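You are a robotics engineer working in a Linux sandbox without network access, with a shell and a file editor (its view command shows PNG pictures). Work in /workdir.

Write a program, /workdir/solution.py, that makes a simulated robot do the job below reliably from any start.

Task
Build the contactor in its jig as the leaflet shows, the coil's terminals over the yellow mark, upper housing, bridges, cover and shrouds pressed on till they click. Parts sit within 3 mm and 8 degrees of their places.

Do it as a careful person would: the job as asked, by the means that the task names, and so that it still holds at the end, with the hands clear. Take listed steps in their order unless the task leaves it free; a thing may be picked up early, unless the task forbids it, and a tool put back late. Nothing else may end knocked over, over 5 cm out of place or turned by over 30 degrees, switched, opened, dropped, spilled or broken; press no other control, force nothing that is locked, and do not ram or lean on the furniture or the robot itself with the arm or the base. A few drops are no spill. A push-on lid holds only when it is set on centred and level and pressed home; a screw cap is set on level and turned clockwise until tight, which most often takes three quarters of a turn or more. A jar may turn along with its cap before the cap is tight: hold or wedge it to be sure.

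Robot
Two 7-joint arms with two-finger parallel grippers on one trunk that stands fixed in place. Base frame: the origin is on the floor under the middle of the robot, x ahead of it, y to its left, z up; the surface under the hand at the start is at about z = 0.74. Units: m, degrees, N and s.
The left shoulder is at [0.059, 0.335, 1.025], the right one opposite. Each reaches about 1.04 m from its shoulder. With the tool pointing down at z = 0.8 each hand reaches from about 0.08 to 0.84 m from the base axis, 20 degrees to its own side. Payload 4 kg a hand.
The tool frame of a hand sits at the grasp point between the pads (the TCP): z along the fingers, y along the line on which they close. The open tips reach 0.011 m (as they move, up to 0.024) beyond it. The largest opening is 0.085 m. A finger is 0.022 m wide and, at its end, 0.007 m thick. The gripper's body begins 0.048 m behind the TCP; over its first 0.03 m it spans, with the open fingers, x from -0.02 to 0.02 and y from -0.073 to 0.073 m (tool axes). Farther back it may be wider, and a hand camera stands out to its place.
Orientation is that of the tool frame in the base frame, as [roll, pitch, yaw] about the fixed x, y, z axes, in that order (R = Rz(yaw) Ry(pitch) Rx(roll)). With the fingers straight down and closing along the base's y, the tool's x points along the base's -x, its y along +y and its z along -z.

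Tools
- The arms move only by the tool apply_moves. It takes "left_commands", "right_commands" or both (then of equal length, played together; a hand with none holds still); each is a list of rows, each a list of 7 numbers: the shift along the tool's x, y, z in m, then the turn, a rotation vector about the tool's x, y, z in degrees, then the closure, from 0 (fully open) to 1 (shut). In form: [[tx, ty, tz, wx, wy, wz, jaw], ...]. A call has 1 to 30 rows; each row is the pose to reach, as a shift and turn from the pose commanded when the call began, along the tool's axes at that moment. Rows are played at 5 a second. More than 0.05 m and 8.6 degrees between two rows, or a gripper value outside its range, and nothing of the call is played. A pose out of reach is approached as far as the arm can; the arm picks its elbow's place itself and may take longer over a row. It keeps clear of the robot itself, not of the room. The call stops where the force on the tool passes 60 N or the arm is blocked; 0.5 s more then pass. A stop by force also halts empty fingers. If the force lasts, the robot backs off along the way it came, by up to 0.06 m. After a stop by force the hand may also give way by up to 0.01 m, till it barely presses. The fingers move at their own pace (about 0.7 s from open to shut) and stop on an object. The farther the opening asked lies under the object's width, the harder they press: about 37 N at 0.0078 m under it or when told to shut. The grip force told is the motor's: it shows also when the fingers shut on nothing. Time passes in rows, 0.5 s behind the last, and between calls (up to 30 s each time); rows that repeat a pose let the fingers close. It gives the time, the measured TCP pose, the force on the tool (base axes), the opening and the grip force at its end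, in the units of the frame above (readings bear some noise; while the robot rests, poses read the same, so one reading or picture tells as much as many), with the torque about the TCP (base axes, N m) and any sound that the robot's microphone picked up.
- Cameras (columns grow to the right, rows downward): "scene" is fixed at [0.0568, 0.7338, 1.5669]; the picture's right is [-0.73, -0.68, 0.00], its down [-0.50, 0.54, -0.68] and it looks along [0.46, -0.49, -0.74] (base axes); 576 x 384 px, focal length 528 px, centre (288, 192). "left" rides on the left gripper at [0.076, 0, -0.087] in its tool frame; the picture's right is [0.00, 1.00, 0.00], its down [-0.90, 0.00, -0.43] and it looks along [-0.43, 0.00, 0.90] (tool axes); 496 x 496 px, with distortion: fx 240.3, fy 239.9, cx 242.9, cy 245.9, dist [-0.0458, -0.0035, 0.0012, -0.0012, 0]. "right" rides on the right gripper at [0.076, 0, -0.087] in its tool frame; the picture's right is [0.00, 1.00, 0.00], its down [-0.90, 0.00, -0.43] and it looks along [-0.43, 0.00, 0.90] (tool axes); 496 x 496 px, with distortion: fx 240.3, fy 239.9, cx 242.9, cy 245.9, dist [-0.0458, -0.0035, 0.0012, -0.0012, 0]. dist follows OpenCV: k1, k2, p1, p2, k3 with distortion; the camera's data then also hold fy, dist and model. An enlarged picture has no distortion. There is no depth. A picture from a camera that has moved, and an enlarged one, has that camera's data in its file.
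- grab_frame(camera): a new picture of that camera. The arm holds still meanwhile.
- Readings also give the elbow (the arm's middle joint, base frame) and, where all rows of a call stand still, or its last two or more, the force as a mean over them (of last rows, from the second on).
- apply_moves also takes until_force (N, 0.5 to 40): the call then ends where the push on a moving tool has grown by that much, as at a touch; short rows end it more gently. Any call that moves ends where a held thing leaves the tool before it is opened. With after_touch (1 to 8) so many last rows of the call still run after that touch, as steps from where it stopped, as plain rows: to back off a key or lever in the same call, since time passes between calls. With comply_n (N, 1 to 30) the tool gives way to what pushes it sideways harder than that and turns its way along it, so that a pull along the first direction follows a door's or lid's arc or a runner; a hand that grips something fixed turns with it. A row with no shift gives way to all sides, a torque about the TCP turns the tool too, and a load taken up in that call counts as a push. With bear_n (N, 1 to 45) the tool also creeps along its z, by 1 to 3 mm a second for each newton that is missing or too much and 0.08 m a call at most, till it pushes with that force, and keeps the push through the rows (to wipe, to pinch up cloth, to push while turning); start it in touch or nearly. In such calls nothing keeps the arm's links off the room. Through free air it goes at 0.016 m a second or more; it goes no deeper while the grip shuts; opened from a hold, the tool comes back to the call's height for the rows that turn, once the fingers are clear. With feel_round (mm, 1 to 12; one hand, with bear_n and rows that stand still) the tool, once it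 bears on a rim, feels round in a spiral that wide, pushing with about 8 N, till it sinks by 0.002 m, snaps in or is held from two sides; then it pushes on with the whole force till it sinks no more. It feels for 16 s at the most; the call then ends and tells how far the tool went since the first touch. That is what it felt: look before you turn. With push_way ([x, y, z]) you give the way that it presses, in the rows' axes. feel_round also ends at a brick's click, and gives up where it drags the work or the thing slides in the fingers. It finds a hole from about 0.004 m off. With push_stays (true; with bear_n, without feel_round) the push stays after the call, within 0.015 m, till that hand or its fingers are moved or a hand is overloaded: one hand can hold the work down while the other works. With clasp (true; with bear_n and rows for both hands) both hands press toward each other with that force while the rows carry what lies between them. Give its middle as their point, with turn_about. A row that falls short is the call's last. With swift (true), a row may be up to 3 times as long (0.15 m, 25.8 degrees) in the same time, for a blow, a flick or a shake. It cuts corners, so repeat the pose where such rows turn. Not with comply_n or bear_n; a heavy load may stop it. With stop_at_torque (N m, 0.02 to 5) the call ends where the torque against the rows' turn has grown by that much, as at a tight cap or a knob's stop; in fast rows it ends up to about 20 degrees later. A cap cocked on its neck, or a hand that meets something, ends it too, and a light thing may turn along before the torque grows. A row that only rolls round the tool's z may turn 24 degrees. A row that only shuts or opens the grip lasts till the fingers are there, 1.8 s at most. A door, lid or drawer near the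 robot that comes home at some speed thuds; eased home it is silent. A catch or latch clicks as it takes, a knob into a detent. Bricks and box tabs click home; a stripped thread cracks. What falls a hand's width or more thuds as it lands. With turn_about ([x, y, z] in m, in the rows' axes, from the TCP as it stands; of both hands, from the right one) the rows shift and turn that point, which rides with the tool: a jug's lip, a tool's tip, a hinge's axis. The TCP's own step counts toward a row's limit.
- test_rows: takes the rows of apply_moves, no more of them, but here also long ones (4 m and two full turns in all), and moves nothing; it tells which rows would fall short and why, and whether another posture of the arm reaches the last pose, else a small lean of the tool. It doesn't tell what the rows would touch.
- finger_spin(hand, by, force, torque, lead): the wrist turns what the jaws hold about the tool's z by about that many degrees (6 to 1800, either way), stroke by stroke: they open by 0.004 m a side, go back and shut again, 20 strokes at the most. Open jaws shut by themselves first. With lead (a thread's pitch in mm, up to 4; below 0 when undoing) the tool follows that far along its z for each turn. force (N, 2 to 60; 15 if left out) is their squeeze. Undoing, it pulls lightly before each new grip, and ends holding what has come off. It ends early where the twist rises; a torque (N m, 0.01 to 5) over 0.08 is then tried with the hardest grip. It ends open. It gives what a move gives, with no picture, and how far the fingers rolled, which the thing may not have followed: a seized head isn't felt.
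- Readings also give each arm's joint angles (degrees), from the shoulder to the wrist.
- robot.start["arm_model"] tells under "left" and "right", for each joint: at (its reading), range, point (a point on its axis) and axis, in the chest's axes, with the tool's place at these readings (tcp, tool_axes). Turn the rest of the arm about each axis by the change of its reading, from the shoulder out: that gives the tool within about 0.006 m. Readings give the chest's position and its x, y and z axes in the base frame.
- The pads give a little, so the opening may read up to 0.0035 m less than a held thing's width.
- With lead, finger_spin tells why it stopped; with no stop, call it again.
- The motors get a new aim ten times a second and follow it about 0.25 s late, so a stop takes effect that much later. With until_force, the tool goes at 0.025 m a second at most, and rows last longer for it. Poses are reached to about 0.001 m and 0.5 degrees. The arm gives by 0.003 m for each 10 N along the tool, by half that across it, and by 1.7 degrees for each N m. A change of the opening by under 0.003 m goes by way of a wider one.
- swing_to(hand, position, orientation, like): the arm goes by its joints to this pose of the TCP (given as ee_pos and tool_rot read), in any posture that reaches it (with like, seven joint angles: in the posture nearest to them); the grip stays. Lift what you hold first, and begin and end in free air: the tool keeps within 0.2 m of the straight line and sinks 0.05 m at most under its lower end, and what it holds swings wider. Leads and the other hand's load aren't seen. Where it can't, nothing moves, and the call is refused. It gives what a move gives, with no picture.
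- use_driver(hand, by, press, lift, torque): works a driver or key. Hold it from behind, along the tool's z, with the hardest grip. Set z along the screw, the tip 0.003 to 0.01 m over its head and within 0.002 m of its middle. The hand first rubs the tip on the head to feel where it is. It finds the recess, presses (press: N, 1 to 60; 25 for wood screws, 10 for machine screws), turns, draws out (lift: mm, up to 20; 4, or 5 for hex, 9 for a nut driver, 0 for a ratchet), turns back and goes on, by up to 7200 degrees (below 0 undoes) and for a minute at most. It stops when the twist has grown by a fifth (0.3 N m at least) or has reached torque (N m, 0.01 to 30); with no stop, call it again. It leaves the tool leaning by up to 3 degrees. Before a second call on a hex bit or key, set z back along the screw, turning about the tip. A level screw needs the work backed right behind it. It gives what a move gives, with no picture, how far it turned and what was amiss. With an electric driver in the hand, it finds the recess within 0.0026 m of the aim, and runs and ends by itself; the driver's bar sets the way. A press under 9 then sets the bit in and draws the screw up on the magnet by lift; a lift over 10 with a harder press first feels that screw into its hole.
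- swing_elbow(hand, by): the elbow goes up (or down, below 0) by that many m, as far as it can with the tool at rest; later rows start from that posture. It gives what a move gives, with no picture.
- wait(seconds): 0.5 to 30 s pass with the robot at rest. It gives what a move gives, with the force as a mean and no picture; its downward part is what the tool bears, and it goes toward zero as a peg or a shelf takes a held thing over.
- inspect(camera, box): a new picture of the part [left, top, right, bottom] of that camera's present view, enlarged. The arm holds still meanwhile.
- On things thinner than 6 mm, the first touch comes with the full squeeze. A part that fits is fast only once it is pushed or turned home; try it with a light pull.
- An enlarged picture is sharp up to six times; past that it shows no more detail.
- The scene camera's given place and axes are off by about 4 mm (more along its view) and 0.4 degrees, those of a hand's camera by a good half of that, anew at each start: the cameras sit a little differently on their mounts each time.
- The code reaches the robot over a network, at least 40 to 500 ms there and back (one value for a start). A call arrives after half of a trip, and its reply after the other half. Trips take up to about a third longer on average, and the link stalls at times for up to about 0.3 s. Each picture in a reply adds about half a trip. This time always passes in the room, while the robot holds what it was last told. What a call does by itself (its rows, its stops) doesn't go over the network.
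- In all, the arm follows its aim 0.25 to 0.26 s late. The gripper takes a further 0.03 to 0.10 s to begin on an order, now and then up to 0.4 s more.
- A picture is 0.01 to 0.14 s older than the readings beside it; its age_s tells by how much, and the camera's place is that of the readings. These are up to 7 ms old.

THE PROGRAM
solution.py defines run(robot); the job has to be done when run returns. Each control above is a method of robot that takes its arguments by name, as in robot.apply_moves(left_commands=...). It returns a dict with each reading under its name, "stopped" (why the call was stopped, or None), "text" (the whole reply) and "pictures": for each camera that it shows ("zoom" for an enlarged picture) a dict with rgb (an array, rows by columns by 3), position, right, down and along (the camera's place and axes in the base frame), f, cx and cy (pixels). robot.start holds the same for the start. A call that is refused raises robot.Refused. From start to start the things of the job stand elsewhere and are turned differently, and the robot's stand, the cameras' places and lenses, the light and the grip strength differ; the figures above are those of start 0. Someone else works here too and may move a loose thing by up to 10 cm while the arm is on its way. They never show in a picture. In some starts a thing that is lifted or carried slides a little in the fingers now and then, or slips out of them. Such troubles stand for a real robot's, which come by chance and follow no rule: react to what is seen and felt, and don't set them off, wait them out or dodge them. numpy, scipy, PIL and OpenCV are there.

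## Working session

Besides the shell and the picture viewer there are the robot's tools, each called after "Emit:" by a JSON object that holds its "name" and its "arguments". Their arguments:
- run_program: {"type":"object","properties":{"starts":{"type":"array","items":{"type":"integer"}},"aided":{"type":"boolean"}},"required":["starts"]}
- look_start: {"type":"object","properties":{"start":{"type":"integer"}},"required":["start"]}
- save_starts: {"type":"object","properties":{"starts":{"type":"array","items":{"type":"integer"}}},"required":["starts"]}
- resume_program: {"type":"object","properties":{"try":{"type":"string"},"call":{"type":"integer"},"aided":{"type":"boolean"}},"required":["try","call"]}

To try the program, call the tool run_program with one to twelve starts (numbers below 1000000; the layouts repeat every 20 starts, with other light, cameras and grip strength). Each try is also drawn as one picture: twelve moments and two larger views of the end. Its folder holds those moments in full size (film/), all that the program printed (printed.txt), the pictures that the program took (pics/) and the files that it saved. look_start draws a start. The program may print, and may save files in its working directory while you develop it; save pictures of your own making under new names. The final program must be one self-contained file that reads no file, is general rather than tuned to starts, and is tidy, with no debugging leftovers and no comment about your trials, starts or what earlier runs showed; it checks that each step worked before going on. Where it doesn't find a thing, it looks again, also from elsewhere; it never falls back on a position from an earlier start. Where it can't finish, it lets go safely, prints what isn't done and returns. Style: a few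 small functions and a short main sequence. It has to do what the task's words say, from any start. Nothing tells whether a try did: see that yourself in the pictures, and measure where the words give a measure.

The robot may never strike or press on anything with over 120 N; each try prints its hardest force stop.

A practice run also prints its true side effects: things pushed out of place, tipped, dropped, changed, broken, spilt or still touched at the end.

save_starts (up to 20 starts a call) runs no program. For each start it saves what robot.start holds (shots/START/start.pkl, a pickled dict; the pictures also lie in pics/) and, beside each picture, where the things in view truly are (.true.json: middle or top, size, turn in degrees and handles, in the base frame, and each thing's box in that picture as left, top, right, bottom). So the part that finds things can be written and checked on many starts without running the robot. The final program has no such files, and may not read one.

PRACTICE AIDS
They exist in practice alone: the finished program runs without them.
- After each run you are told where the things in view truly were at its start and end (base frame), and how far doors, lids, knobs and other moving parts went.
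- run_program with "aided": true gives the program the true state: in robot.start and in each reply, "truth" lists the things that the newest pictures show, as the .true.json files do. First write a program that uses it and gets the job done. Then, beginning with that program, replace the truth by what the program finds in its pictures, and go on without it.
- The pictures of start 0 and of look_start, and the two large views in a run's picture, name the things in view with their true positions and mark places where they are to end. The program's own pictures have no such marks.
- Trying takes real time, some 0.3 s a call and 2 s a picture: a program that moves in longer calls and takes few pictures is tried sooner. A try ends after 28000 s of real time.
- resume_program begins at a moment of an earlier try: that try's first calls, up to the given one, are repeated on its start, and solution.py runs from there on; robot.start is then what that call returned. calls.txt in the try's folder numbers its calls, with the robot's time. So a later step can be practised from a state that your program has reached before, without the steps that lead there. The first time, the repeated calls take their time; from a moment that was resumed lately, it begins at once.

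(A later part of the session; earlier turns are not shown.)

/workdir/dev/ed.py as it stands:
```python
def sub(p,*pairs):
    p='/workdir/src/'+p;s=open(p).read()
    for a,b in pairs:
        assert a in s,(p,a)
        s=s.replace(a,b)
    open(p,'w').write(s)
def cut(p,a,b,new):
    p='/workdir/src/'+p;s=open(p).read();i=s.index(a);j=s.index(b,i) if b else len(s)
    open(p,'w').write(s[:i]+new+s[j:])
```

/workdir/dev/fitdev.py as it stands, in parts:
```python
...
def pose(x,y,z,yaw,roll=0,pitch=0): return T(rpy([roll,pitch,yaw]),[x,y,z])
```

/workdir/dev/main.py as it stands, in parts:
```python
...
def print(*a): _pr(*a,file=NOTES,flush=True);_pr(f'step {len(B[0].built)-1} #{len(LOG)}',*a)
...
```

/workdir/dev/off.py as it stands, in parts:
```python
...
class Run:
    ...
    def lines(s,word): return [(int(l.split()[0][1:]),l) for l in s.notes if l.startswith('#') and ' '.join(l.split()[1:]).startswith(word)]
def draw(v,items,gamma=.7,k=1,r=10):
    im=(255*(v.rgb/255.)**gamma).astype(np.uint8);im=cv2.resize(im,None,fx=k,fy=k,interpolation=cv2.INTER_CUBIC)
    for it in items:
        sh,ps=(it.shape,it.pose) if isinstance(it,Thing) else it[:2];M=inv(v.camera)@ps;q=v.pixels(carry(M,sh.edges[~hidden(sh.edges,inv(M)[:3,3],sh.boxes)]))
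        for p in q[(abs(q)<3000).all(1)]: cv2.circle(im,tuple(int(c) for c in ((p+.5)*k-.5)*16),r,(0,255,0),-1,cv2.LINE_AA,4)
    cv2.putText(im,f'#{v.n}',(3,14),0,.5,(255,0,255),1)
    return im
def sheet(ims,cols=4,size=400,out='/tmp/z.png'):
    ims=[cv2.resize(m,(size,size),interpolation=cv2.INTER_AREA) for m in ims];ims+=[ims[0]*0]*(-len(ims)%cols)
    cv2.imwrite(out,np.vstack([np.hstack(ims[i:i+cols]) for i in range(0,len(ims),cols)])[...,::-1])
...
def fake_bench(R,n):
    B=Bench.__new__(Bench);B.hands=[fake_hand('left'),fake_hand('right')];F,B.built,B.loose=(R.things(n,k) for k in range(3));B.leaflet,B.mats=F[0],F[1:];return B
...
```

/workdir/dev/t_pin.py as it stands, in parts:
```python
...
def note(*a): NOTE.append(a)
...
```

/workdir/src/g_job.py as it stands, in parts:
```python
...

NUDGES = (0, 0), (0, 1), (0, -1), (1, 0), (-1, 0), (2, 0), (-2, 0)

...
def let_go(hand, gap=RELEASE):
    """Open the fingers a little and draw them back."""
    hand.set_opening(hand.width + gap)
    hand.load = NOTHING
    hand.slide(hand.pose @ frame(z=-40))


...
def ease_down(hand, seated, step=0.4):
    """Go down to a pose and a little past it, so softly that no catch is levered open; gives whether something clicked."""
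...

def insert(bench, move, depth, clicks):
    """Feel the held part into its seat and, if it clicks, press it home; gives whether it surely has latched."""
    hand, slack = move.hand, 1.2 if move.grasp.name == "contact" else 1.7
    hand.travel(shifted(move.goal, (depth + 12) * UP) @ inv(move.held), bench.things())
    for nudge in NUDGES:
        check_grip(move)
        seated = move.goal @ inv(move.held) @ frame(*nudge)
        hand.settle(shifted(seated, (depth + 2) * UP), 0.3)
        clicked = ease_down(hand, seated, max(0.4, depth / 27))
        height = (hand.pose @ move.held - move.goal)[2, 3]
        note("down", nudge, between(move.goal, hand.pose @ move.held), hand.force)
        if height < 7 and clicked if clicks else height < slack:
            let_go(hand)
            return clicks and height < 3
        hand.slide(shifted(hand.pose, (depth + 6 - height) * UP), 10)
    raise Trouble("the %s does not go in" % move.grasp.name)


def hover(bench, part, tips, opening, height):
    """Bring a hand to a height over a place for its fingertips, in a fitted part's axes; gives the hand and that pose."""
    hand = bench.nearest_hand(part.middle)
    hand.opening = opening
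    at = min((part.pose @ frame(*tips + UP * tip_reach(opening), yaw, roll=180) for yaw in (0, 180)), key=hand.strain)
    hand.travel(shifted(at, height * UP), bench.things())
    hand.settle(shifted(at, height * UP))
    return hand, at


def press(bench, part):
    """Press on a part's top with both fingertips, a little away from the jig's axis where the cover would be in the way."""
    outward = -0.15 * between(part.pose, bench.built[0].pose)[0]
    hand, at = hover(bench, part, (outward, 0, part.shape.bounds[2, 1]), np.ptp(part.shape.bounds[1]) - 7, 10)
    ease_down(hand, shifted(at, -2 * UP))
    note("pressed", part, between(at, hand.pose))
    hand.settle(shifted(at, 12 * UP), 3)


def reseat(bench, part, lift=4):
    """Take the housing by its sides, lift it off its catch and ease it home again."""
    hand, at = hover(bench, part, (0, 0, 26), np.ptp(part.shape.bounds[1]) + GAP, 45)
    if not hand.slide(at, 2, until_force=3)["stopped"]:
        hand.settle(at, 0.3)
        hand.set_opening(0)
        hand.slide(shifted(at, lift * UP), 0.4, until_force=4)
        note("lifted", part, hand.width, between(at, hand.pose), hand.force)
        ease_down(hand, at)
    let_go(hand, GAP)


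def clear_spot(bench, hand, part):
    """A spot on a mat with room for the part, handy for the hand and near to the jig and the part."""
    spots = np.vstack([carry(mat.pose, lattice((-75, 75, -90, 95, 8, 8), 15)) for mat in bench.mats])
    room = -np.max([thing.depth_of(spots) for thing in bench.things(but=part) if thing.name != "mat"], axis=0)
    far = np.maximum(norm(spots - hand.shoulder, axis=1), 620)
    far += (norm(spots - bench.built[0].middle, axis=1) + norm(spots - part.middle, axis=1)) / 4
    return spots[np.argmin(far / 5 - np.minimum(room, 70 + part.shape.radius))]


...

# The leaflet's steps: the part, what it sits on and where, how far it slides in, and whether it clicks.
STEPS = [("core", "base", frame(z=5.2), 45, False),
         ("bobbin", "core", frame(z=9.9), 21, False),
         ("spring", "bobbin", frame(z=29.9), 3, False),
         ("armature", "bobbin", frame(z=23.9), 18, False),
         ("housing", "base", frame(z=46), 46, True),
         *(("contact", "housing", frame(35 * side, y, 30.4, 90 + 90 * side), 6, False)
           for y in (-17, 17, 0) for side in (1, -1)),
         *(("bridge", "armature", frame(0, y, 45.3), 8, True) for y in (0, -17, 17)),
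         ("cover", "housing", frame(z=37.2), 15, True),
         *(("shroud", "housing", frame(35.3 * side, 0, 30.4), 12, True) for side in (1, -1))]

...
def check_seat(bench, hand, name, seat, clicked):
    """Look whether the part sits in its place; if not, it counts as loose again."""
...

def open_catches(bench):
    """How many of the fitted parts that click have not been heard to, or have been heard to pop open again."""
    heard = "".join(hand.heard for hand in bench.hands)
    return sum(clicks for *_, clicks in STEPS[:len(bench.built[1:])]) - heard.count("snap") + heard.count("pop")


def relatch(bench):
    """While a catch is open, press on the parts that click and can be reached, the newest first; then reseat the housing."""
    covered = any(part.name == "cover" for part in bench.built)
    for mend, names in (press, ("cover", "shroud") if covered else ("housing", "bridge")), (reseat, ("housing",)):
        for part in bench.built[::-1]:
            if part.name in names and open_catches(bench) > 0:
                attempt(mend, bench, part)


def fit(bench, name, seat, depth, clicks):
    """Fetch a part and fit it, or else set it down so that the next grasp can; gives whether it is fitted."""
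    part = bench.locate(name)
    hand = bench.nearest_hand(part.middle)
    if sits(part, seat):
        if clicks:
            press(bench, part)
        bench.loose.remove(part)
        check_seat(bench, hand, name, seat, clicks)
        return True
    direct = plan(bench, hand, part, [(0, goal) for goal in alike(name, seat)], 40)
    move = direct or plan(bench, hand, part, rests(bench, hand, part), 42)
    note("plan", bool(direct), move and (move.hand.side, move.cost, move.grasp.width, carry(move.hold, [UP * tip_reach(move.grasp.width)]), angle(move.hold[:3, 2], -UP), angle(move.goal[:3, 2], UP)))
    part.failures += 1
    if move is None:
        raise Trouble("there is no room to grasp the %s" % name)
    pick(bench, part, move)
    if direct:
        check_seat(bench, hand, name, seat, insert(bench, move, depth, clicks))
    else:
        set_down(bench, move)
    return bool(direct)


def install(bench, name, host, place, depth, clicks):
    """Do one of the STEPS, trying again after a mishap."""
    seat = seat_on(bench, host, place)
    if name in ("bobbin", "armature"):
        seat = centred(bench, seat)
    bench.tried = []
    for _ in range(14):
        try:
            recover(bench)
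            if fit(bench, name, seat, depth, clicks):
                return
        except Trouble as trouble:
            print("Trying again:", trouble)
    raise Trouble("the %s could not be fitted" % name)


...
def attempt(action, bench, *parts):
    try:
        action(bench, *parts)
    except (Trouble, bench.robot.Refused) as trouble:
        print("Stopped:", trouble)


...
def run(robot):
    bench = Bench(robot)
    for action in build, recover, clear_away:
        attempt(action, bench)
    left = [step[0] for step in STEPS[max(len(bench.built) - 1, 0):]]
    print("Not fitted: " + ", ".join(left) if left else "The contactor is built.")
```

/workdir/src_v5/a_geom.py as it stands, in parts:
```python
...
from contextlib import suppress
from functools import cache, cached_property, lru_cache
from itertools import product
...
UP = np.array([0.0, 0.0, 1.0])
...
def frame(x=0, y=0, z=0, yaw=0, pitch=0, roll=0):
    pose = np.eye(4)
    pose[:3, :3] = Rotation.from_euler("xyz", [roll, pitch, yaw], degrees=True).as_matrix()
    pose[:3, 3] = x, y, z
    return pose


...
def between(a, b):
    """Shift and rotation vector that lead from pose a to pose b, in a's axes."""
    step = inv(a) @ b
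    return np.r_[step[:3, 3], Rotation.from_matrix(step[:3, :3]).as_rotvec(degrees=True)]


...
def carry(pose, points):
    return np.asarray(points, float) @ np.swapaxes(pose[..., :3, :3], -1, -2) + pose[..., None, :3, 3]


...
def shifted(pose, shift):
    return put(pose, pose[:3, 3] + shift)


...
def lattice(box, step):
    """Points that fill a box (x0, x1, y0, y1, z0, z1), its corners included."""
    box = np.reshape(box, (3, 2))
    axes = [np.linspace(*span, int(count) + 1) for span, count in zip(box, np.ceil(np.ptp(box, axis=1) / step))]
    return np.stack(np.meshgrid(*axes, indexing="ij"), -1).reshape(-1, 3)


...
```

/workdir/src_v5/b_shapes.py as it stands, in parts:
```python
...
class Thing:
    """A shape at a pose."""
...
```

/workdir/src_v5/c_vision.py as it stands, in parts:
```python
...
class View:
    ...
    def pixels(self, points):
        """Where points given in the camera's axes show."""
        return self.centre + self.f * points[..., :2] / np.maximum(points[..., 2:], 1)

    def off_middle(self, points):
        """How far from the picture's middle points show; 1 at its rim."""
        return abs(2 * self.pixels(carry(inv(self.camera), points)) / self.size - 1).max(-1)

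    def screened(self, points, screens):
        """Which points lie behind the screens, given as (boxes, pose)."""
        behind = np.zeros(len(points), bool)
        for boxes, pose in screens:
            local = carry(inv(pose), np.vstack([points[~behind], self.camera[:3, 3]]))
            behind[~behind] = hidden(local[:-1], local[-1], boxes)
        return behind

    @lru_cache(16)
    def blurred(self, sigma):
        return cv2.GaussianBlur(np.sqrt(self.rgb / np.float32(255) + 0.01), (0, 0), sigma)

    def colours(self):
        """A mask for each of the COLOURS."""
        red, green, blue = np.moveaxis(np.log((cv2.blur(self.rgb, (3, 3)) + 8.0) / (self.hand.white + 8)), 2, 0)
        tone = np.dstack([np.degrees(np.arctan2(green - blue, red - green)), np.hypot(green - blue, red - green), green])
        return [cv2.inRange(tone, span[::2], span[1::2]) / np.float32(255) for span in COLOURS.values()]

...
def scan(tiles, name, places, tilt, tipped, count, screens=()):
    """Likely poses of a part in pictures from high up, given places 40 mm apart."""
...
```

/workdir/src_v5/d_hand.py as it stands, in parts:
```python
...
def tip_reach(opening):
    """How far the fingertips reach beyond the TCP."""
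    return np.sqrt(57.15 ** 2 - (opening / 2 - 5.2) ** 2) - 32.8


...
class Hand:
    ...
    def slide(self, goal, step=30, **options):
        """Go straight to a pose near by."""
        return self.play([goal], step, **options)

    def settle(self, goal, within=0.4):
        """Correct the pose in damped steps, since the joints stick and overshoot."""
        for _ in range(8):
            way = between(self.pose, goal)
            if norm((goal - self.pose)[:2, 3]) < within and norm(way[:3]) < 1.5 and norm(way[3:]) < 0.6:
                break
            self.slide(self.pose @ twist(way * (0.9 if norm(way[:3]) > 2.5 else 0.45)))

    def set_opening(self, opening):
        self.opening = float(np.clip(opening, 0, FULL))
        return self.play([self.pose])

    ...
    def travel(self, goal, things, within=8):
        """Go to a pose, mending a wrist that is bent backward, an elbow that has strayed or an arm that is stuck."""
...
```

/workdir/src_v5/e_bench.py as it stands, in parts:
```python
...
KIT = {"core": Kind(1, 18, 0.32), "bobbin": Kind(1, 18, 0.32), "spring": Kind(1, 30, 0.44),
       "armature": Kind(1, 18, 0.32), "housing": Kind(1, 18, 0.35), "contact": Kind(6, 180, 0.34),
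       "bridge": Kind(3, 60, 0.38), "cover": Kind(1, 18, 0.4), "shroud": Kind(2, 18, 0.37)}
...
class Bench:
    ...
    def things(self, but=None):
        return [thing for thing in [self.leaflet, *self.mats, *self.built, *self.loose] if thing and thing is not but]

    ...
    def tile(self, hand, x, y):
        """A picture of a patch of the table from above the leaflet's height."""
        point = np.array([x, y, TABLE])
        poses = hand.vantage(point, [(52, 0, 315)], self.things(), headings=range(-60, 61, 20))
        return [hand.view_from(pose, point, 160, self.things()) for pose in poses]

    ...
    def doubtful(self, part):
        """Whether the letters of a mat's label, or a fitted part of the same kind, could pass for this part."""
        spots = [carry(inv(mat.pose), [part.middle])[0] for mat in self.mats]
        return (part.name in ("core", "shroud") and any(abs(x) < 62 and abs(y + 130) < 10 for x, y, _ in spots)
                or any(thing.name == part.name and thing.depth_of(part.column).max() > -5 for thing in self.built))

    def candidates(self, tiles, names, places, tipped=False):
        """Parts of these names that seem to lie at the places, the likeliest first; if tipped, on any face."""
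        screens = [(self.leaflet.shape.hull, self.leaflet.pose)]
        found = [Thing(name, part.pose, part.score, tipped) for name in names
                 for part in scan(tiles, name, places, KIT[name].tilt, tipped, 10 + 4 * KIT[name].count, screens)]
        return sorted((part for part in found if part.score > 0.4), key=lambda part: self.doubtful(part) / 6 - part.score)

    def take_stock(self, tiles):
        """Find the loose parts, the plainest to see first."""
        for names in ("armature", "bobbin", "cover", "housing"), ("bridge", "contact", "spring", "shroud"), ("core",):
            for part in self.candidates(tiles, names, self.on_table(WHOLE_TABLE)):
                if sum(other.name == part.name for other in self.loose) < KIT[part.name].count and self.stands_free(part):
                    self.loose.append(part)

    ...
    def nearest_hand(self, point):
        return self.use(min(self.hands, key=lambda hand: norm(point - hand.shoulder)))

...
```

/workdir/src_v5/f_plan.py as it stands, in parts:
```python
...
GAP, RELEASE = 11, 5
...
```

```bash
cd /workdir; python - <<'E'
import sys; sys.path.insert(0,'dev')
from ed import *
cut('g_job.py','def hover(','def clear_spot','''def hover(bench, part, tips, opening, height):
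    """Bring a hand to a height over a place for its fingertips, in a part's axes; gives the hand and that pose."""
    hand = bench.nearest_hand(part.middle)
    hand.opening = opening
    tcp = tips + UP * tip_reach(opening)
    at = min((part.pose @ frame(*tcp, yaw, roll=180) for yaw in (0, 180)), key=hand.strain)
    hand.travel(shifted(at, height * UP), bench.things())
    hand.settle(shifted(at, height * UP))
    return hand, at


def press(bench, part):
    """Press a part home: the housing held by its sides, any other with both fingertips on its top."""
    width, top = np.ptp(part.shape.bounds[1]), part.shape.bounds[2, 1]
    if part.name == "housing":
        hand, at = hover(bench, part, (0, 0, 26), width + GAP, 45)
        if not hand.slide(at, 2, until_force=3)["stopped"]:
            hand.settle(at, 0.3)
            hand.set_opening(0)
            ease_down(hand, at)
        let_go(hand, GAP)
    else:
        outward = -0.15 * between(part.pose, bench.built[0].pose)[0]  # clear of the cover
        hand, at = hover(bench, part, (outward, 0, top), width - 7, 10)
        ease_down(hand, shifted(at, -2 * UP))
        hand.settle(shifted(at, 12 * UP), 3)
    note("pressed", part)


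''')
cut('g_job.py','def open_catches','def fit(','''def open_catches(bench):
    """How many of the fitted parts that click have not been heard to, or have been heard to pop open again."""
    heard = "".join(hand.heard for hand in bench.hands)
    return sum(part.name in CLICKING for part in bench.built) - heard.count("snap") + heard.count("pop")


def relatch(bench):
    """While a catch is open, press on those parts that click and can be reached."""
    covered = any(part.name == "cover" for part in bench.built)
    for part in bench.built:
        if open_catches(bench) > 0 and part.name in CLICKING and not (covered and part.name == "bridge"):
            attempt(press, bench, part)


''')
sub('g_job.py',
('''def insert(bench, move, depth, clicks):''','''def insert(bench, move, depth, slack):'''),
('''    hand, slack = move.hand, 1.2 if move.grasp.name == "contact" else 1.7
''','''    hand, clicks = move.hand, move.grasp.name in CLICKING
'''),
('if height < 7 and clicked if clicks else height < slack:','if height < slack and (clicked or not clicks):'),
('''NUDGES = (0, 0)''','''CLICKING = "housing", "bridge", "cover", "shroud"
NUDGES = (0, 0)'''),
('how far it slides in, and whether it clicks.','how far it slides in, and the height under which it is in.'),
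('frame(z=5.2), 45, False','frame(z=5.2), 45, 2.6'),('frame(z=9.9), 21, False','frame(z=9.9), 21, 6'),('frame(z=29.9), 3, False','frame(z=29.9), 3, 1.7'),
('frame(z=23.9), 18, False','frame(z=23.9), 18, 3.5'),('46, True','46, 7'),('6, False','6, 1.2'),('8, True','8, 7'),('15, True','15, 7'),('12, True','12, 7'),
('def fit(bench, name, seat, depth, clicks):','def fit(bench, name, seat, depth, slack):'),
('''        if clicks:
            press(bench, part)
        bench.loose.remove(part)
        check_seat(bench, hand, name, seat, clicks)''','''        if name in CLICKING:
            press(bench, part)
        bench.loose.remove(part)
        check_seat(bench, hand, name, seat, name in CLICKING)'''),
('insert(bench, move, depth, clicks))','insert(bench, move, depth, slack))'),
('def install(bench, name, host, place, depth, clicks):','def install(bench, name, host, place, depth, slack):'),
('if fit(bench, name, seat, depth, clicks):','if fit(bench, name, seat, depth, slack):'),
('''    print("Not fitted: " + ", ".join(left) if left else "The contactor is built.")''','''    if left:
        print("Not fitted:", ", ".join(left))
    if open_catches(bench) > 0:
        print("A catch has not been heard to click.")
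    elif not left:
        print("The contactor is built.")'''))
sub('c_vision.py',('''    @lru_cache(16)
''','''    def painted_over(self, patches):
        """A copy in which the patches, each given by its corners, are filled in from their surroundings."""
        view, mask = copy(self), np.zeros(self.rgb.shape[:2], np.uint8)
        for corners in patches:
            cv2.fillConvexPoly(mask, cv2.convexHull(np.int32(self.pixels(carry(inv(self.camera), corners)))), 1)
        view.rgb = cv2.inpaint(self.rgb, mask, 2, cv2.INPAINT_TELEA)
        return view

    @lru_cache(16)
'''))
sub('a_geom.py',('from functools','from copy import copy\nfrom functools'))
cut('e_bench.py','    def candidates(','    def take_stock','''    def candidates(self, tiles, names, places, tipped=False):
        """Parts of these names that seem to lie at the places, the likeliest first; if tipped, on any face."""
        screens = [(self.leaflet.shape.hull, self.leaflet.pose)]
        passes = [(tiles, False)]
        if tipped:  # a label's rims and letters would pass for parts that lie on their sides
            labels = [carry(mat.pose, lattice((-62, 62, -138, -123, 8, 8), 200)) for mat in self.mats]
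            passes.append(([tile.painted_over(labels) for tile in tiles], True))
        found = [Thing(name, part.pose, part.score, tipped) for name, (views, any_face) in product(names, passes)
                 for part in scan(views, name, places, KIT[name].tilt, any_face, 10 + 4 * KIT[name].count, screens)]
        return sorted((part for part in found if part.score > 0.4), key=lambda part: self.doubtful(part) / 6 - part.score)

''')
E
./mk.sh; sed -i 's/Pool(4)/Pool(2)/' dev/t_search.py; timeout 560 python dev/t_search.py spring,core,shroud,bridge 032_start5 032_start9 032_start10 032_start16 027_start3 027_start8 027_start11 027_start13 032_start12 032_start14 027_start0 027_start2
```

```text
bridge   027_start0   TRUE:0.75/13  label:0.51/59  label:0.46/50  label:0.43/62  label:0.41/64  11s
bridge   027_start11  TRUE:0.75/1  label:0.53/65  label:0.48/62  label:0.46/51  label:0.46/59  14s
bridge   027_start13  TRUE:0.75/1  label:0.49/62  label:0.49/43  label:0.46/47  label:0.46/39  13s
bridge   027_start2   TRUE:0.72/2  label:0.50/44  label:0.46/45  label:0.46/48  label:0.44/50  11s
bridge   027_start3   TRUE:0.75/3  label:0.52/41  label:0.41/63  label:0.40/6  13s
bridge   027_start8   TRUE:0.74/4  label:0.51/67  label:0.49/59  label:0.47/51  label:0.47/59  13s
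bridge   032_start10  TRUE:0.76/6  label:0.50/39  label:0.49/59  label:0.46/24  11s
bridge   032_start12  TRUE:0.76/1  label:0.50/59  label:0.50/60  label:0.48/56  label:0.44/48  13s
bridge   032_start14  TRUE:0.75/1  label:0.52/40  label:0.49/40  label:0.48/42  label:0.48/43  12s
bridge   032_start16  TRUE:0.75/1  label:0.54/62  label:0.54/58  label:0.48/60  label:0.43/35  12s
bridge   032_start5   TRUE:0.73/1  label:0.50/56  label:0.49/53  (387,-446):0.47/63  label:0.44/39  12s
bridge   032_start9   TRUE:0.75/2  label:0.54/62  label:0.49/57  label:0.47/46  label:0.46/62  11s
core     027_start0   TRUE:0.63/2  TRUE:0.59/93  (344,133):0.54/89  TRUE:0.51/84  label:0.49/2  8s
core     027_start11  TRUE:0.64/1  label:0.58/19  label:0.58/13  label:0.47/6  9s
core     027_start13  TRUE:0.63/1  (296,200):0.48/164  label:0.61/1  label:0.59/17  (299,200):0.41/104  9s
core     027_start2   TRUE:0.60/3  (300,43):0.52/105  (296,57):0.51/170  label:0.59/17  label:0.56/16  8s
core     027_start3   TRUE:0.64/84  TRUE:0.59/1  (345,145):0.56/94  (345,120):0.55/90  (336,575):0.53/93  7s
core     027_start8   TRUE:0.60/0  (391,-120):0.47/83  (392,-166):0.45/175  (383,-129):0.44/86  label:0.60/16  8s
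core     032_start10  TRUE:0.59/2  (390,600):0.45/18  label:0.59/22  (371,619):0.42/17  (390,91):0.41/91  7s
core     032_start12  (883,247):0.56/166  TRUE:0.55/1  label:0.61/13  label:0.51/3  label:0.43/17  8s
core     032_start14  TRUE:0.64/1  (298,211):0.50/170  (300,203):0.47/103  label:0.62/5  label:0.60/5  8s
core     032_start16  TRUE:0.64/1  (336,591):0.53/93  TRUE:0.52/77  label:0.59/11  label:0.55/18  8s
core     032_start5   TRUE:0.58/1  (345,151):0.56/93  (336,591):0.49/93  (336,93):0.45/93  (344,582):0.44/76  8s
core     032_start9   TRUE:0.58/9  label:0.63/6  (296,-266):0.44/89  label:0.60/6  label:0.59/5  8s
shroud   027_start0   TRUE:0.79/5  TRUE:0.63/161  (339,626):0.49/93  (324,638):0.46/69  (750,77):0.43/78  11s
shroud   027_start11  TRUE:0.76/1  (591,-152):0.58/80  (524,-151):0.51/79  (657,-152):0.51/81  (588,-148):0.49/68  13s
shroud   027_start13  TRUE:0.79/8  TRUE:0.67/164  (597,-153):0.50/90  (748,-39):0.47/83  (744,-17):0.44/83  12s
shroud   027_start2   TRUE:0.79/7  (526,-128):0.56/78  (274,628):0.49/72  (897,401):0.46/83  (277,640):0.46/18  11s
shroud   027_start3   TRUE:0.75/6  (323,597):0.52/100  (326,588):0.43/9  edge:0.42/86  label:0.59/7  13s
shroud   027_start8   TRUE:0.74/4  (833,-110):0.57/88  (368,638):0.54/157  (830,-199):0.50/108  (313,637):0.43/16  13s
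shroud   032_start10  TRUE:0.77/1  TRUE:0.68/172  (368,621):0.56/157  edge:0.48/9  (336,624):0.48/171  11s
shroud   032_start12  TRUE:0.69/3  TRUE:0.51/169  (799,-157):0.49/97  (799,-131):0.45/163  label:0.60/9  12s
shroud   032_start14  TRUE:0.76/1  (275,623):0.52/163  (480,14):0.48/102  (278,607):0.48/74  label:0.63/4  12s
shroud   032_start16  TRUE:0.77/6  TRUE:0.64/165  (323,603):0.51/10  edge:0.49/93  (568,65):0.48/80  10s
shroud   032_start5   TRUE:0.79/1  TRUE:0.62/165  (323,601):0.48/74  (656,-151):0.47/82  (462,-151):0.45/80  12s
shroud   032_start9   TRUE:0.75/4  TRUE:0.63/172  (297,-280):0.53/11  edge:0.52/81  edge:0.51/77  11s
spring   027_start0   TRUE:0.60/2  (828,445):0.43/75  3s
spring   027_start11  TRUE:0.67/4  label:0.43/2  label:0.41/1  label:0.41/2  4s
spring   027_start13  label:0.69/88  label:0.68/88  label:0.68/88  TRUE:0.64/2  label:0.63/92  3s
spring   027_start2   TRUE:0.72/1  3s
spring   027_start3   TRUE:0.66/1  (648,-132):0.46/93  TRUE:0.41/88  3s
spring   027_start8   TRUE:0.60/1  edge:0.45/92  (283,69):0.43/76  TRUE:0.42/70  (403,-162):0.42/93  3s
spring   032_start10  TRUE:0.71/4  (520,240):0.50/96  label:0.44/90  (284,68):0.42/77  3s
spring   032_start12  TRUE:0.66/1  TRUE:0.52/67  (283,70):0.49/77  label:0.44/3  (402,120):0.43/94  3s
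spring   032_start14  TRUE:0.58/3  (299,59):0.58/100  (299,-53):0.54/101  (297,55):0.52/80  3s
spring   032_start16  TRUE:0.64/3  (283,74):0.48/103  label:0.46/3  3s
spring   032_start5   TRUE:0.70/3  (385,-440):0.64/89  label:0.42/2  3s
spring   032_start9   TRUE:0.63/4  label:0.59/99  edge:0.50/100  label:0.42/1  3s
```

```bash
cd /workdir; python - <<'E'
import sys;sys.path.insert(0,'dev')
from off import *
ims=[]
for run in ('027_start13','032_start9'):
    R=Run(run);first=R.lines('== 0')[0][0];B=fake_bench(R,first+1);print(B.mats)
    labels=[carry(mat.pose, lattice((-62, 62, -138, -123, 8, 8), 200)) for mat in B.mats]
    for m,L in zip(B.mats,labels):
        T=sorted((R[n] for n in range(1,21) if R[n].f>300),key=lambda t:t.off_middle([L.mean(0)]))[:2]
        for t in T:
            p=t.painted_over(labels);p.n=t.n;u,v=t.pixels(carry(inv(t.camera),[L.mean(0)]))[0].astype(int)
            im=draw(p,[m],r=6);im=np.pad(im,[(200,200),(200,200),(0,0)])[v+30:v+370,u+30:u+370];ims.append(im)
sheet(ims,4,380)
E
```

```text
[<mat 0.34 (510.1 -135.1 744.0) yaw -90.0 tilt 0.0>, <mat 0.38 (516.2 423.0 744.0) yaw -101.1 tilt 0.0>]
[<mat 0.40 (460.2 -234.2 744.0) yaw -89.9 tilt 0.0>, <mat 0.34 (459.7 285.3 744.0) yaw -90.2 tilt 0.0>]
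```

View /tmp/z.png

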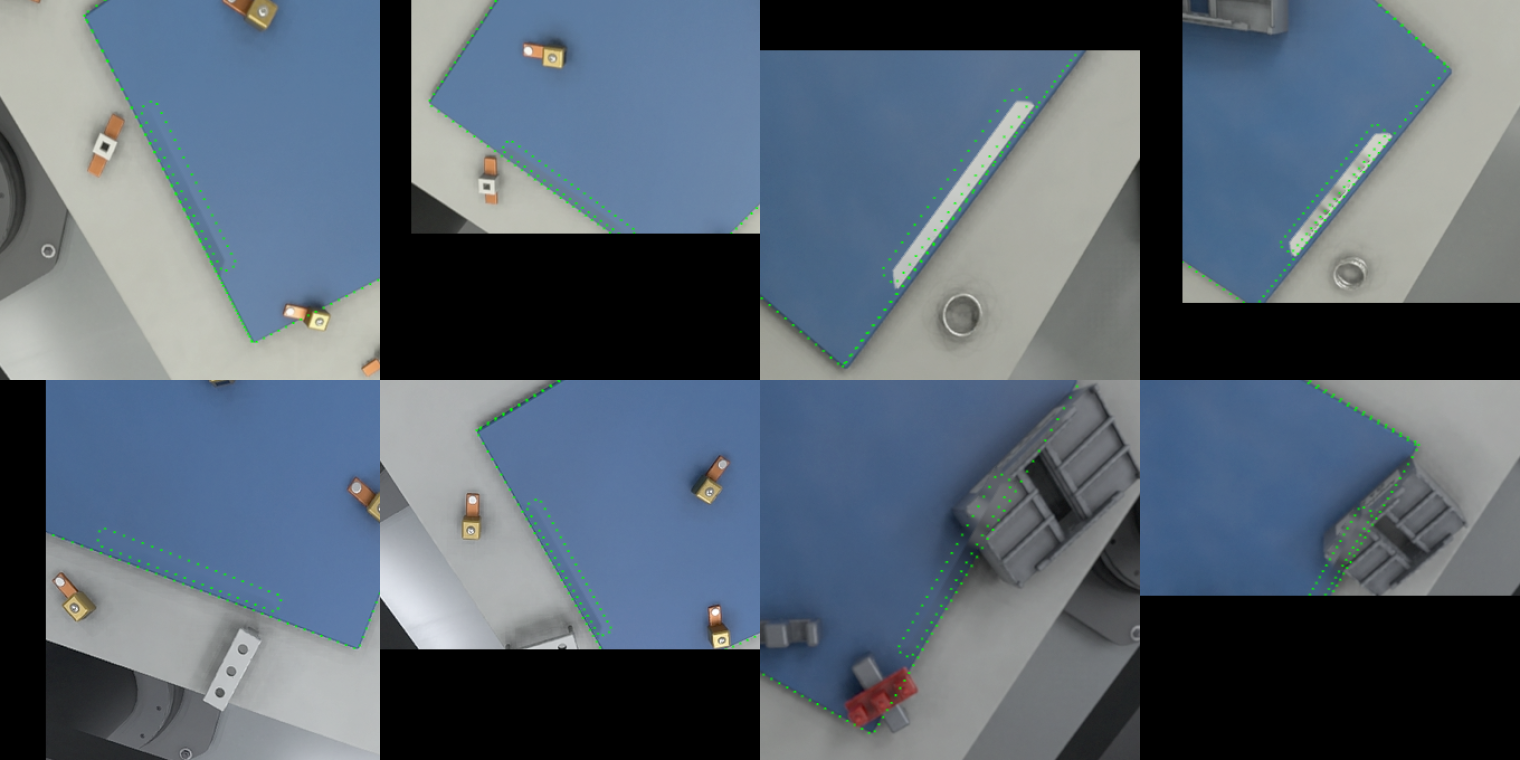

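```bash
cd /workdir; wc -l src/*.py; cat mk.sh; ls runs | tail -20
```

```text
  128 src/a_geom.py
  180 src/b_shapes.py
  296 src/c_vision.py
  249 src/d_hand.py
  180 src/e_bench.py
  133 src/f_plan.py
  341 src/g_job.py
 1507 total
#!/bin/bash
# mk.sh [final]
cd /workdir
if [ "$1" = final ]; then cat src/[a-g]_*.py | grep -v '^ *note(\|^ *LOG\[' > solution.py; else cat src/[a-g]_*.py dev/main.py > solution.py; fi
python -c "import solution"
027_start2
027_start3
027_start8
028_start11
028_start2
029_start11
029_start13
029_start2
030_start11
030_start13
030_start2
031_start11
031_start13
031_start2
032_start10
032_start12
032_start14
032_start16
032_start5
032_start9
```

```bash
cd /workdir; cat src/a_geom.py src/b_shapes.py
```

```text
"""Build the contactor CK-25 in its jig, in the leaflet's order.

Every part is a model made of boxes, whose edges and colours are matched to the hand cameras' pictures.
Lengths are in mm and angles in degrees; a pose is a 4x4 matrix, in the base frame unless it says otherwise.
"""
from collections import namedtuple
from contextlib import suppress
from copy import copy
from functools import cache, cached_property, lru_cache
from itertools import product

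import cv2
import numpy as np
from numpy.linalg import inv, norm
from scipy.linalg import block_diag
from scipy.ndimage import maximum_filter1d
from scipy.spatial import ConvexHull
from scipy.spatial.transform import Rotation

TABLE = 740.0
UP = np.array([0.0, 0.0, 1.0])


class Trouble(Exception):
    """A step that could not be done."""


# ------------------------------------------------------------------ geometry

def frame(x=0, y=0, z=0, yaw=0, pitch=0, roll=0):
    pose = np.eye(4)
    pose[:3, :3] = Rotation.from_euler("xyz", [roll, pitch, yaw], degrees=True).as_matrix()
    pose[:3, 3] = x, y, z
    return pose


def twist(v):
    """The pose with the shift v[:3] and the rotation vector v[3:]."""
    pose = np.eye(4)
    pose[:3, :3] = cv2.Rodrigues(np.radians(np.array(v[3:], float)))[0]
    pose[:3, 3] = v[:3]
    return pose


def between(a, b):
    """Shift and rotation vector that lead from pose a to pose b, in a's axes."""
    step = inv(a) @ b
    return np.r_[step[:3, 3], Rotation.from_matrix(step[:3, :3]).as_rotvec(degrees=True)]


def stepped(a, b, step):
    """Poses that lead straight from a to b, in shifts of at most a step and small turns."""
    way = between(a, b)
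    count = int(max(norm(way[:3]) / step, norm(way[3:]) / 8)) + 1
    return [a @ twist(way * k / count) for k in range(1, count + 1)]


def carry(pose, points):
    return np.asarray(points, float) @ np.swapaxes(pose[..., :3, :3], -1, -2) + pose[..., None, :3, 3]


def put(pose, position):
    return np.vstack([np.c_[pose[:3, :3], position], pose[3]])


def shifted(pose, shift):
    return put(pose, pose[:3, 3] + shift)


def unit(v):
    return v / (norm(v, axis=-1, keepdims=True) + 1e-12)


def angle(a, b):
    return np.degrees(np.arccos(np.clip(unit(a) @ unit(b), -1, 1)))


def turning(a, b):
    """Rotation vector of the least turn that takes direction a to direction b."""
    return unit(np.cross(a, b)) * angle(a, b)


def raised(up):
    """The least turn that makes a direction point up."""
    return twist([0, 0, 0, *turning(up + 1e-6, UP)])


def wrap(degrees):
    return (degrees + 180) % 360 - 180


def bearing(v):
    return np.degrees(np.arctan2(v[1], v[0]))


def tool(heading, lean=(0, 0, 0)):
    """A tool that points down with its camera toward the heading, then leant by a rotation vector."""
    return twist([0, 0, 0, *lean]) @ frame(yaw=heading, roll=180)


def lattice(box, step):
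    """Points that fill a box (x0, x1, y0, y1, z0, z1), its corners included."""
    box = np.reshape(box, (3, 2))
    axes = [np.linspace(*span, int(count) + 1) for span, count in zip(box, np.ceil(np.ptp(box, axis=1) / step))]
    return np.stack(np.meshgrid(*axes, indexing="ij"), -1).reshape(-1, 3)


def sphere(step):
    """Directions spread evenly, about step degrees apart, from straight up to straight down."""
    z = np.linspace(1, -1, int(41253 / step ** 2))
    around = 2.39996 * np.arange(len(z))
    return np.c_[np.sqrt(1 - z * z) * np.cos(around), np.sqrt(1 - z * z) * np.sin(around), z]


def depth_in(points, boxes):
    """How deep each point lies in the boxes; below zero, how far it is outside."""
    x, y, z = (np.ptp(spans, axis=1)[:, None] / 2 - abs(along - spans.mean(1)[:, None])
               for spans, along in zip(boxes.swapaxes(0, 1), np.transpose(points)))
    return np.minimum(np.minimum(x, y), z).max(0)


def hidden(points, eye, boxes):
    """Whether a box lies between each point and the eye."""
    ray = unit(eye - points)[:, None, :, None] + 1e-9
    t = (boxes + [0.05, -0.05] - points[:, None, :, None]) / ray
    return (np.maximum(t.min(3).max(2), 0) < t.max(3).min(2)).any(1)


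# ------------------------------------------------------------------ models

SIGHTS = sphere(14)
COLOURS = {  # hue, saturation and brightness, each from and to, as against the table
    "black": (-180, 180, 0, 0.45, -9, -0.6), "grey": (-180, 180, 0, 0.45, -9, -0.3),
    "steel": (-180, 180, 0, 0.4, -9, 9), "white": (-180, 180, 0, 0.3, -0.7, 9),
    "blue": (-150, -95, 0.3, 9, -9, 9), "red": (-25, 22, 0.45, 9, -9, 9), "yellow": (60, 100, 0.5, 9, -9, 9),
    "copper": (20, 66, 0.25, 9, -9, 9), "brass": (50, 100, 0.25, 9, -9, 9)}


def both(box):
    """A box and its mirror images in x and y."""
    x0, x1, y0, y1, z0, z1 = box
    return sorted({(*x, *y, z0, z1) for x in ((x0, x1), (-x1, -x0)) for y in ((y0, y1), (-y1, -y0))})


def poles(box):
    """A box at each of the three poles."""
    x0, x1, y0, y1, z0, z1 = box
    return [(x0, x1, y0 + y, y1 + y, z0, z1) for y in (-17, 0, 17)]


def spaced(low, high, step):
    return np.linspace(low, high, 2 * max(1, round((high - low) / step)) + 1)[1::2]


def box_edges(box, step):
    """Points along a box's edges, each with the edge's direction."""
    for axis in np.flatnonzero(box[:, 1] > box[:, 0]):
        spans = [np.unique(span) for span in box]
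        spans[axis] = spaced(*box[axis], step)
        yield from ((*point, *np.eye(3)[axis]) for point in product(*spans))


def ring_edges(x, y, z, radius, step):
    for a in spaced(0, 2 * np.pi, min(0.6, step / radius)):
        yield x + radius * np.cos(a), y + radius * np.sin(a), z, -np.sin(a), np.cos(a), 0


def box_faces(box, step):
    """Points just outside a box's faces, each with the axis that its face looks along."""
    for axis, side in product(range(3), range(2)):
        spans = [spaced(*span, step) for span in box]
        spans[axis] = [box[axis, side] + 0.2 * side - 0.1]
        if np.delete(np.ptp(box, axis=1), axis).all():
            yield from product(*spans, [axis])


def painted(groups):
    return [(list(COLOURS).index(colour), np.reshape(box, (3, 2)).astype(float))
            for colour, boxes in groups.items() for box in boxes]


class Shape:
    """Solid boxes and flat marks by colour, and level rings (x, y, z, radius). Its foot is at z = 0.

    It looks the same so many turns round; the hull is what a hand must keep clear of.
    """

    def __init__(self, solids, marks=None, rings=(), step=1.5, turns=2, hull=None):
        solids, marks = painted(solids), painted(marks or {})
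        self.turns = turns
        self.boxes = np.array([box for _, box in solids] or [np.zeros((3, 2))])
        self.hull = self.boxes if hull is None else np.reshape(hull, (-1, 3, 2)).astype(float)
        self.corners = np.vstack([lattice(box, 1e4) for box in self.hull])
        self.bounds = np.c_[self.corners.min(0), self.corners.max(0)]
        self.middle = self.bounds.mean(1)
        self.radius = norm(self.corners - self.middle, axis=1).max()
        self.mass_centre = np.average(self.hull.mean(2), 0, np.ptp(self.hull, axis=2).prod(1) + 1e-9)
        edges = np.array([edge for _, box in solids + marks for edge in box_edges(box, step)])
        a, b = (np.roll(edges[:, 3:], k, 1) * 0.05 for k in (1, 2))
        filled = sum(depth_in(edges[:, :3] + d, self.boxes) > 0 for d in (a + b, a - b, b - a, -a - b))
        edges = np.array([*edges[np.isin(filled, (0, 1, 3))], *(e for r in rings for e in ring_edges(*r, step))])
        self.edges, self.along = edges[:, :3], edges[:, 3:]
        faces = np.array([(*point, colour) for colour, box in solids + marks for point in box_faces(box, 2 * step)])
        for colour, box in marks:
            faces[depth_in(faces[:, :3], box[None]) > -0.35, 4] = colour
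        self.faces, (self.facing, self.paint) = faces[:, :3], faces[:, 3:].T.astype(int)

    def height(self, ups):
        """How high the centre of mass is when the shape stands on a floor with these directions up."""
        return -(unit(ups) @ (self.corners - self.mass_centre).T).min(-1)

    @cached_property
    def ups(self):
        """The directions that point up when the shape lies at rest; a ring has no upside down."""
        ups = np.unique(0.0 - ConvexHull(self.corners).equations[:, :3].round(4), axis=0)
        steady = self.height(ups[:, None] + 0.05 * sphere(50)).min(1) > self.height(ups) - 0.01
        return ups[steady & ((ups[:, 2] > -1) | (self.turns <= 2))]

    @cached_property
    def samples(self):
        """For each of the SIGHTS, some edge points and some face points of each colour that show from there."""
        def some(weights, count):
            return np.searchsorted(np.cumsum(weights), spaced(0, weights.sum(), weights.sum() / count))

        edges, faces = [], []
        for sight in SIGHTS:
            eye = self.middle + sight * (200 + 2 * self.radius)
            edges.append(some(~hidden(self.edges, eye, self.boxes) & (abs(self.along @ sight) < 0.9), 67))
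            shown = ~hidden(self.faces, eye, self.boxes) * (sight[self.facing] ** 2 + 0.001)
            faces.append(some(shown / np.sqrt(np.bincount(self.paint, shown) + 1)[self.paint], 29))
        return np.array(edges), np.array(faces)


STAND = {"steel": [(-79, 79, -54.4, 54.4, -10, 0)],
         "white": both((-44.1, 44.1, 28.5, 37.7, 0, 5.9)) + both((44.5, 53.5, -28.2, 28.2, 0, 5.9))}
LOWER = {"black": [(-43.9, 43.9, -27.8, 27.8, 0, 4)] + both((27, 43.9, -27.8, 27.8, 0, 45.6))
         + both((27, 39.6, -24, 24, 45.6, 49.3)) + both((-27, 27, 8.8, 11, 0, 8.8))
         + both((-27, 27, 24.5, 27.8, 0, 13.6))}
SHAPES = {
    "leaflet": Shape({"white": [(-210, 210, 0, 308, -3, 0)]},
                     {"white": [(x, x + 100, y, y + 89, 0.1, 0.1) for x in (-200, -100, 0, 100) for y in (10, 99, 188)],
                      "black": [(123, 178, 22, 78, 0.1, 0.1), (25, 75, 25, 75, 0.1, 0.1)]},
                     step=9, turns=1, hull=[(-210, 210, 0, 308, -130, 0)]),
    "mat": Shape({"blue": [(-120, 120, -140, 140, 0, 8)]}, {"white": [(-60, 60, -136, -125, 8.1, 8.1)]}, step=6, turns=1),
    "base": Shape({**STAND, **LOWER}, {"yellow": [(-42.1, 42.1, -52.1, -42.1, 0.1, 0.1),
                                                  (-20.2, 20.2, -27.8, -24.5, 13.7, 13.7)]}, step=2.5, turns=1),
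    "core": Shape({"grey": [(-25.8, 25.8, -6.7, 6.7, 0, 9.1), (-6.7, 6.7, -6.7, 6.7, 9, 29.5)]
                   + both((19.2, 25.8, -6.7, 6.7, 9, 29.5))},
                  {"steel": [(-5.5, 5.5, -5.5, 5.5, 29.7, 29.7)] + both((20.6, 24.4, -5.5, 5.5, 29.7, 29.7))
                   + both((6.9, 19, -5.7, 5.7, 9.2, 9.2))}),
    "bobbin": Shape({"blue": [(-17.9, 17.9, -21, 21, 0, 3)] + both((7.7, 17.9, -7.7, 7.7, 26.8, 29.8))
                     + both((-17.9, 17.9, 7.7, 21, 26.8, 29.8)) + both((13.6, 16.9, -3.8, 3.8, 29.8, 31.9))
                     + both((-3.8, 3.8, 13.6, 16.9, 29.8, 31.9)),
                     "copper": [(-17.2, 17.2, -16.9, 16.9, 3, 26.8)],
                     "yellow": [(-13.2, 13.2, -23.1, -16.9, 19.6, 28.4)]}, turns=1),
    "spring": Shape({}, {"steel": both((8, 8.4, 8, 8.4, 11.4, 11.4))},
                    [(0, 0, z, radius) for z in (0.8, 11.2) for radius in (10.9, 12.4)], turns=12,
                    hull=[(-12.4, 12.4, -5, 5, 0, 12), (-5, 5, -12.4, 12.4, 0, 12), (-9, 9, -9, 9, 0, 12)]),
    "armature": Shape({"grey": [(-25.6, 25.6, -6.5, 6.5, 18, 26.6), (-6.5, 6.5, -6.5, 6.5, 0.3, 18.1)]
                       + both((19.6, 25.6, -6.5, 6.5, 0.3, 18.1)),
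                       "red": [(-8, 8, -22.4, 22.4, 26.6, 31.6)] + poles((-4.5, 4.5, -4.8, 4.8, 31.6, 45.3))
                       + poles((-1.6, 1.6, -1.6, 1.6, 45.3, 52.3))}),
    "housing": Shape({"grey": both((5.8, 44, -24.3, 24.3, 0, 30.6)) + both((-44, 44, 24.3, 28, 0, 30.6))
                      + both((7.3, 44, 7, 10, 30.6, 35.8)) + both((-29.5, 29.5, 24.3, 28, 30.6, 37.2))
                      + both((-22.4, 22.4, 23.8, 25.4, 37.2, 41.2)) + both((41.4, 44, 24.3, 28, 30.6, 35.9))
                      + both((8.1, 11.3, -24.3, 24.3, 30.6, 33.4)) + both((42.7, 44, -24.3, 24.3, 30.6, 33.4))},
                     {"steel": both((-31.2, 31.2, 28.1, 28.1, 6, 22.3))}, step=2.5),
    "contact": Shape({"brass": [(-6.8, 6.8, -5.9, 5.9, 0, 14.4)], "copper": [(6.8, 23.2, -4.3, 4.3, 0, 2.4)]},
                     {"black": [(-6.9, -6.9, -3.9, 3.9, 3.7, 10.6)]},
                     [(0, 0, 14.6, 2.6), (19.2, 0, 3.9, 3.1)], step=1, turns=1),
    "bridge": Shape({"white": both((2.6, 6, -2.6, 2.6, 0, 13.2)) + both((-6, 6, 2.6, 6, 0, 13.2)),
                     "copper": both((6, 19.5, -4.3, 4.3, 1.4, 3.6))}, step=1),
    "cover": Shape({"black": [(-26.3, 26.3, -27.8, 27.8, 0, 21.8)]},
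                   {"red": [(-5.1, 5.1, -8.1, 8.1, 21.9, 21.9)],
                    "black": poles((18.2, 22, -5, 5, 21.9, 21.9)) + poles((-22, -18.2, -5, 5, 21.9, 21.9))}),
    "shroud": Shape({"white": [(-8, 8, -27.9, 27.9, 18.4, 22.7)] + both((-5, 5, 25, 27.3, 0, 18.4))},
                    rings=[(0, y, 22.8, 3.3) for y in (-17, 0, 17)]),
}


class Thing:
    """A shape at a pose."""

    def __init__(self, name, pose, score=0, tipped=False):
        self.name, self.shape, self.pose, self.score = name, SHAPES[name], pose, score
        self.tipped, self.failures = tipped, 0

    @property
    def middle(self):
        return carry(self.pose, [self.shape.middle])[0]

    @property
    def column(self):
        """Points above and below the middle, whose height is unsure from afar."""
        return self.middle + np.outer([-18, -9, 0, 9, 18], UP)

    @property
    def tilt(self):
        return angle(self.pose[:3, 2], UP)

    def depth_of(self, points):
        """How deep points lie in the box round the thing."""
        return depth_in(carry(inv(self.pose), points), self.shape.bounds[None])

    def hull_depth_of(self, points):
        return depth_in(carry(inv(self.pose), points), self.shape.hull)
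```

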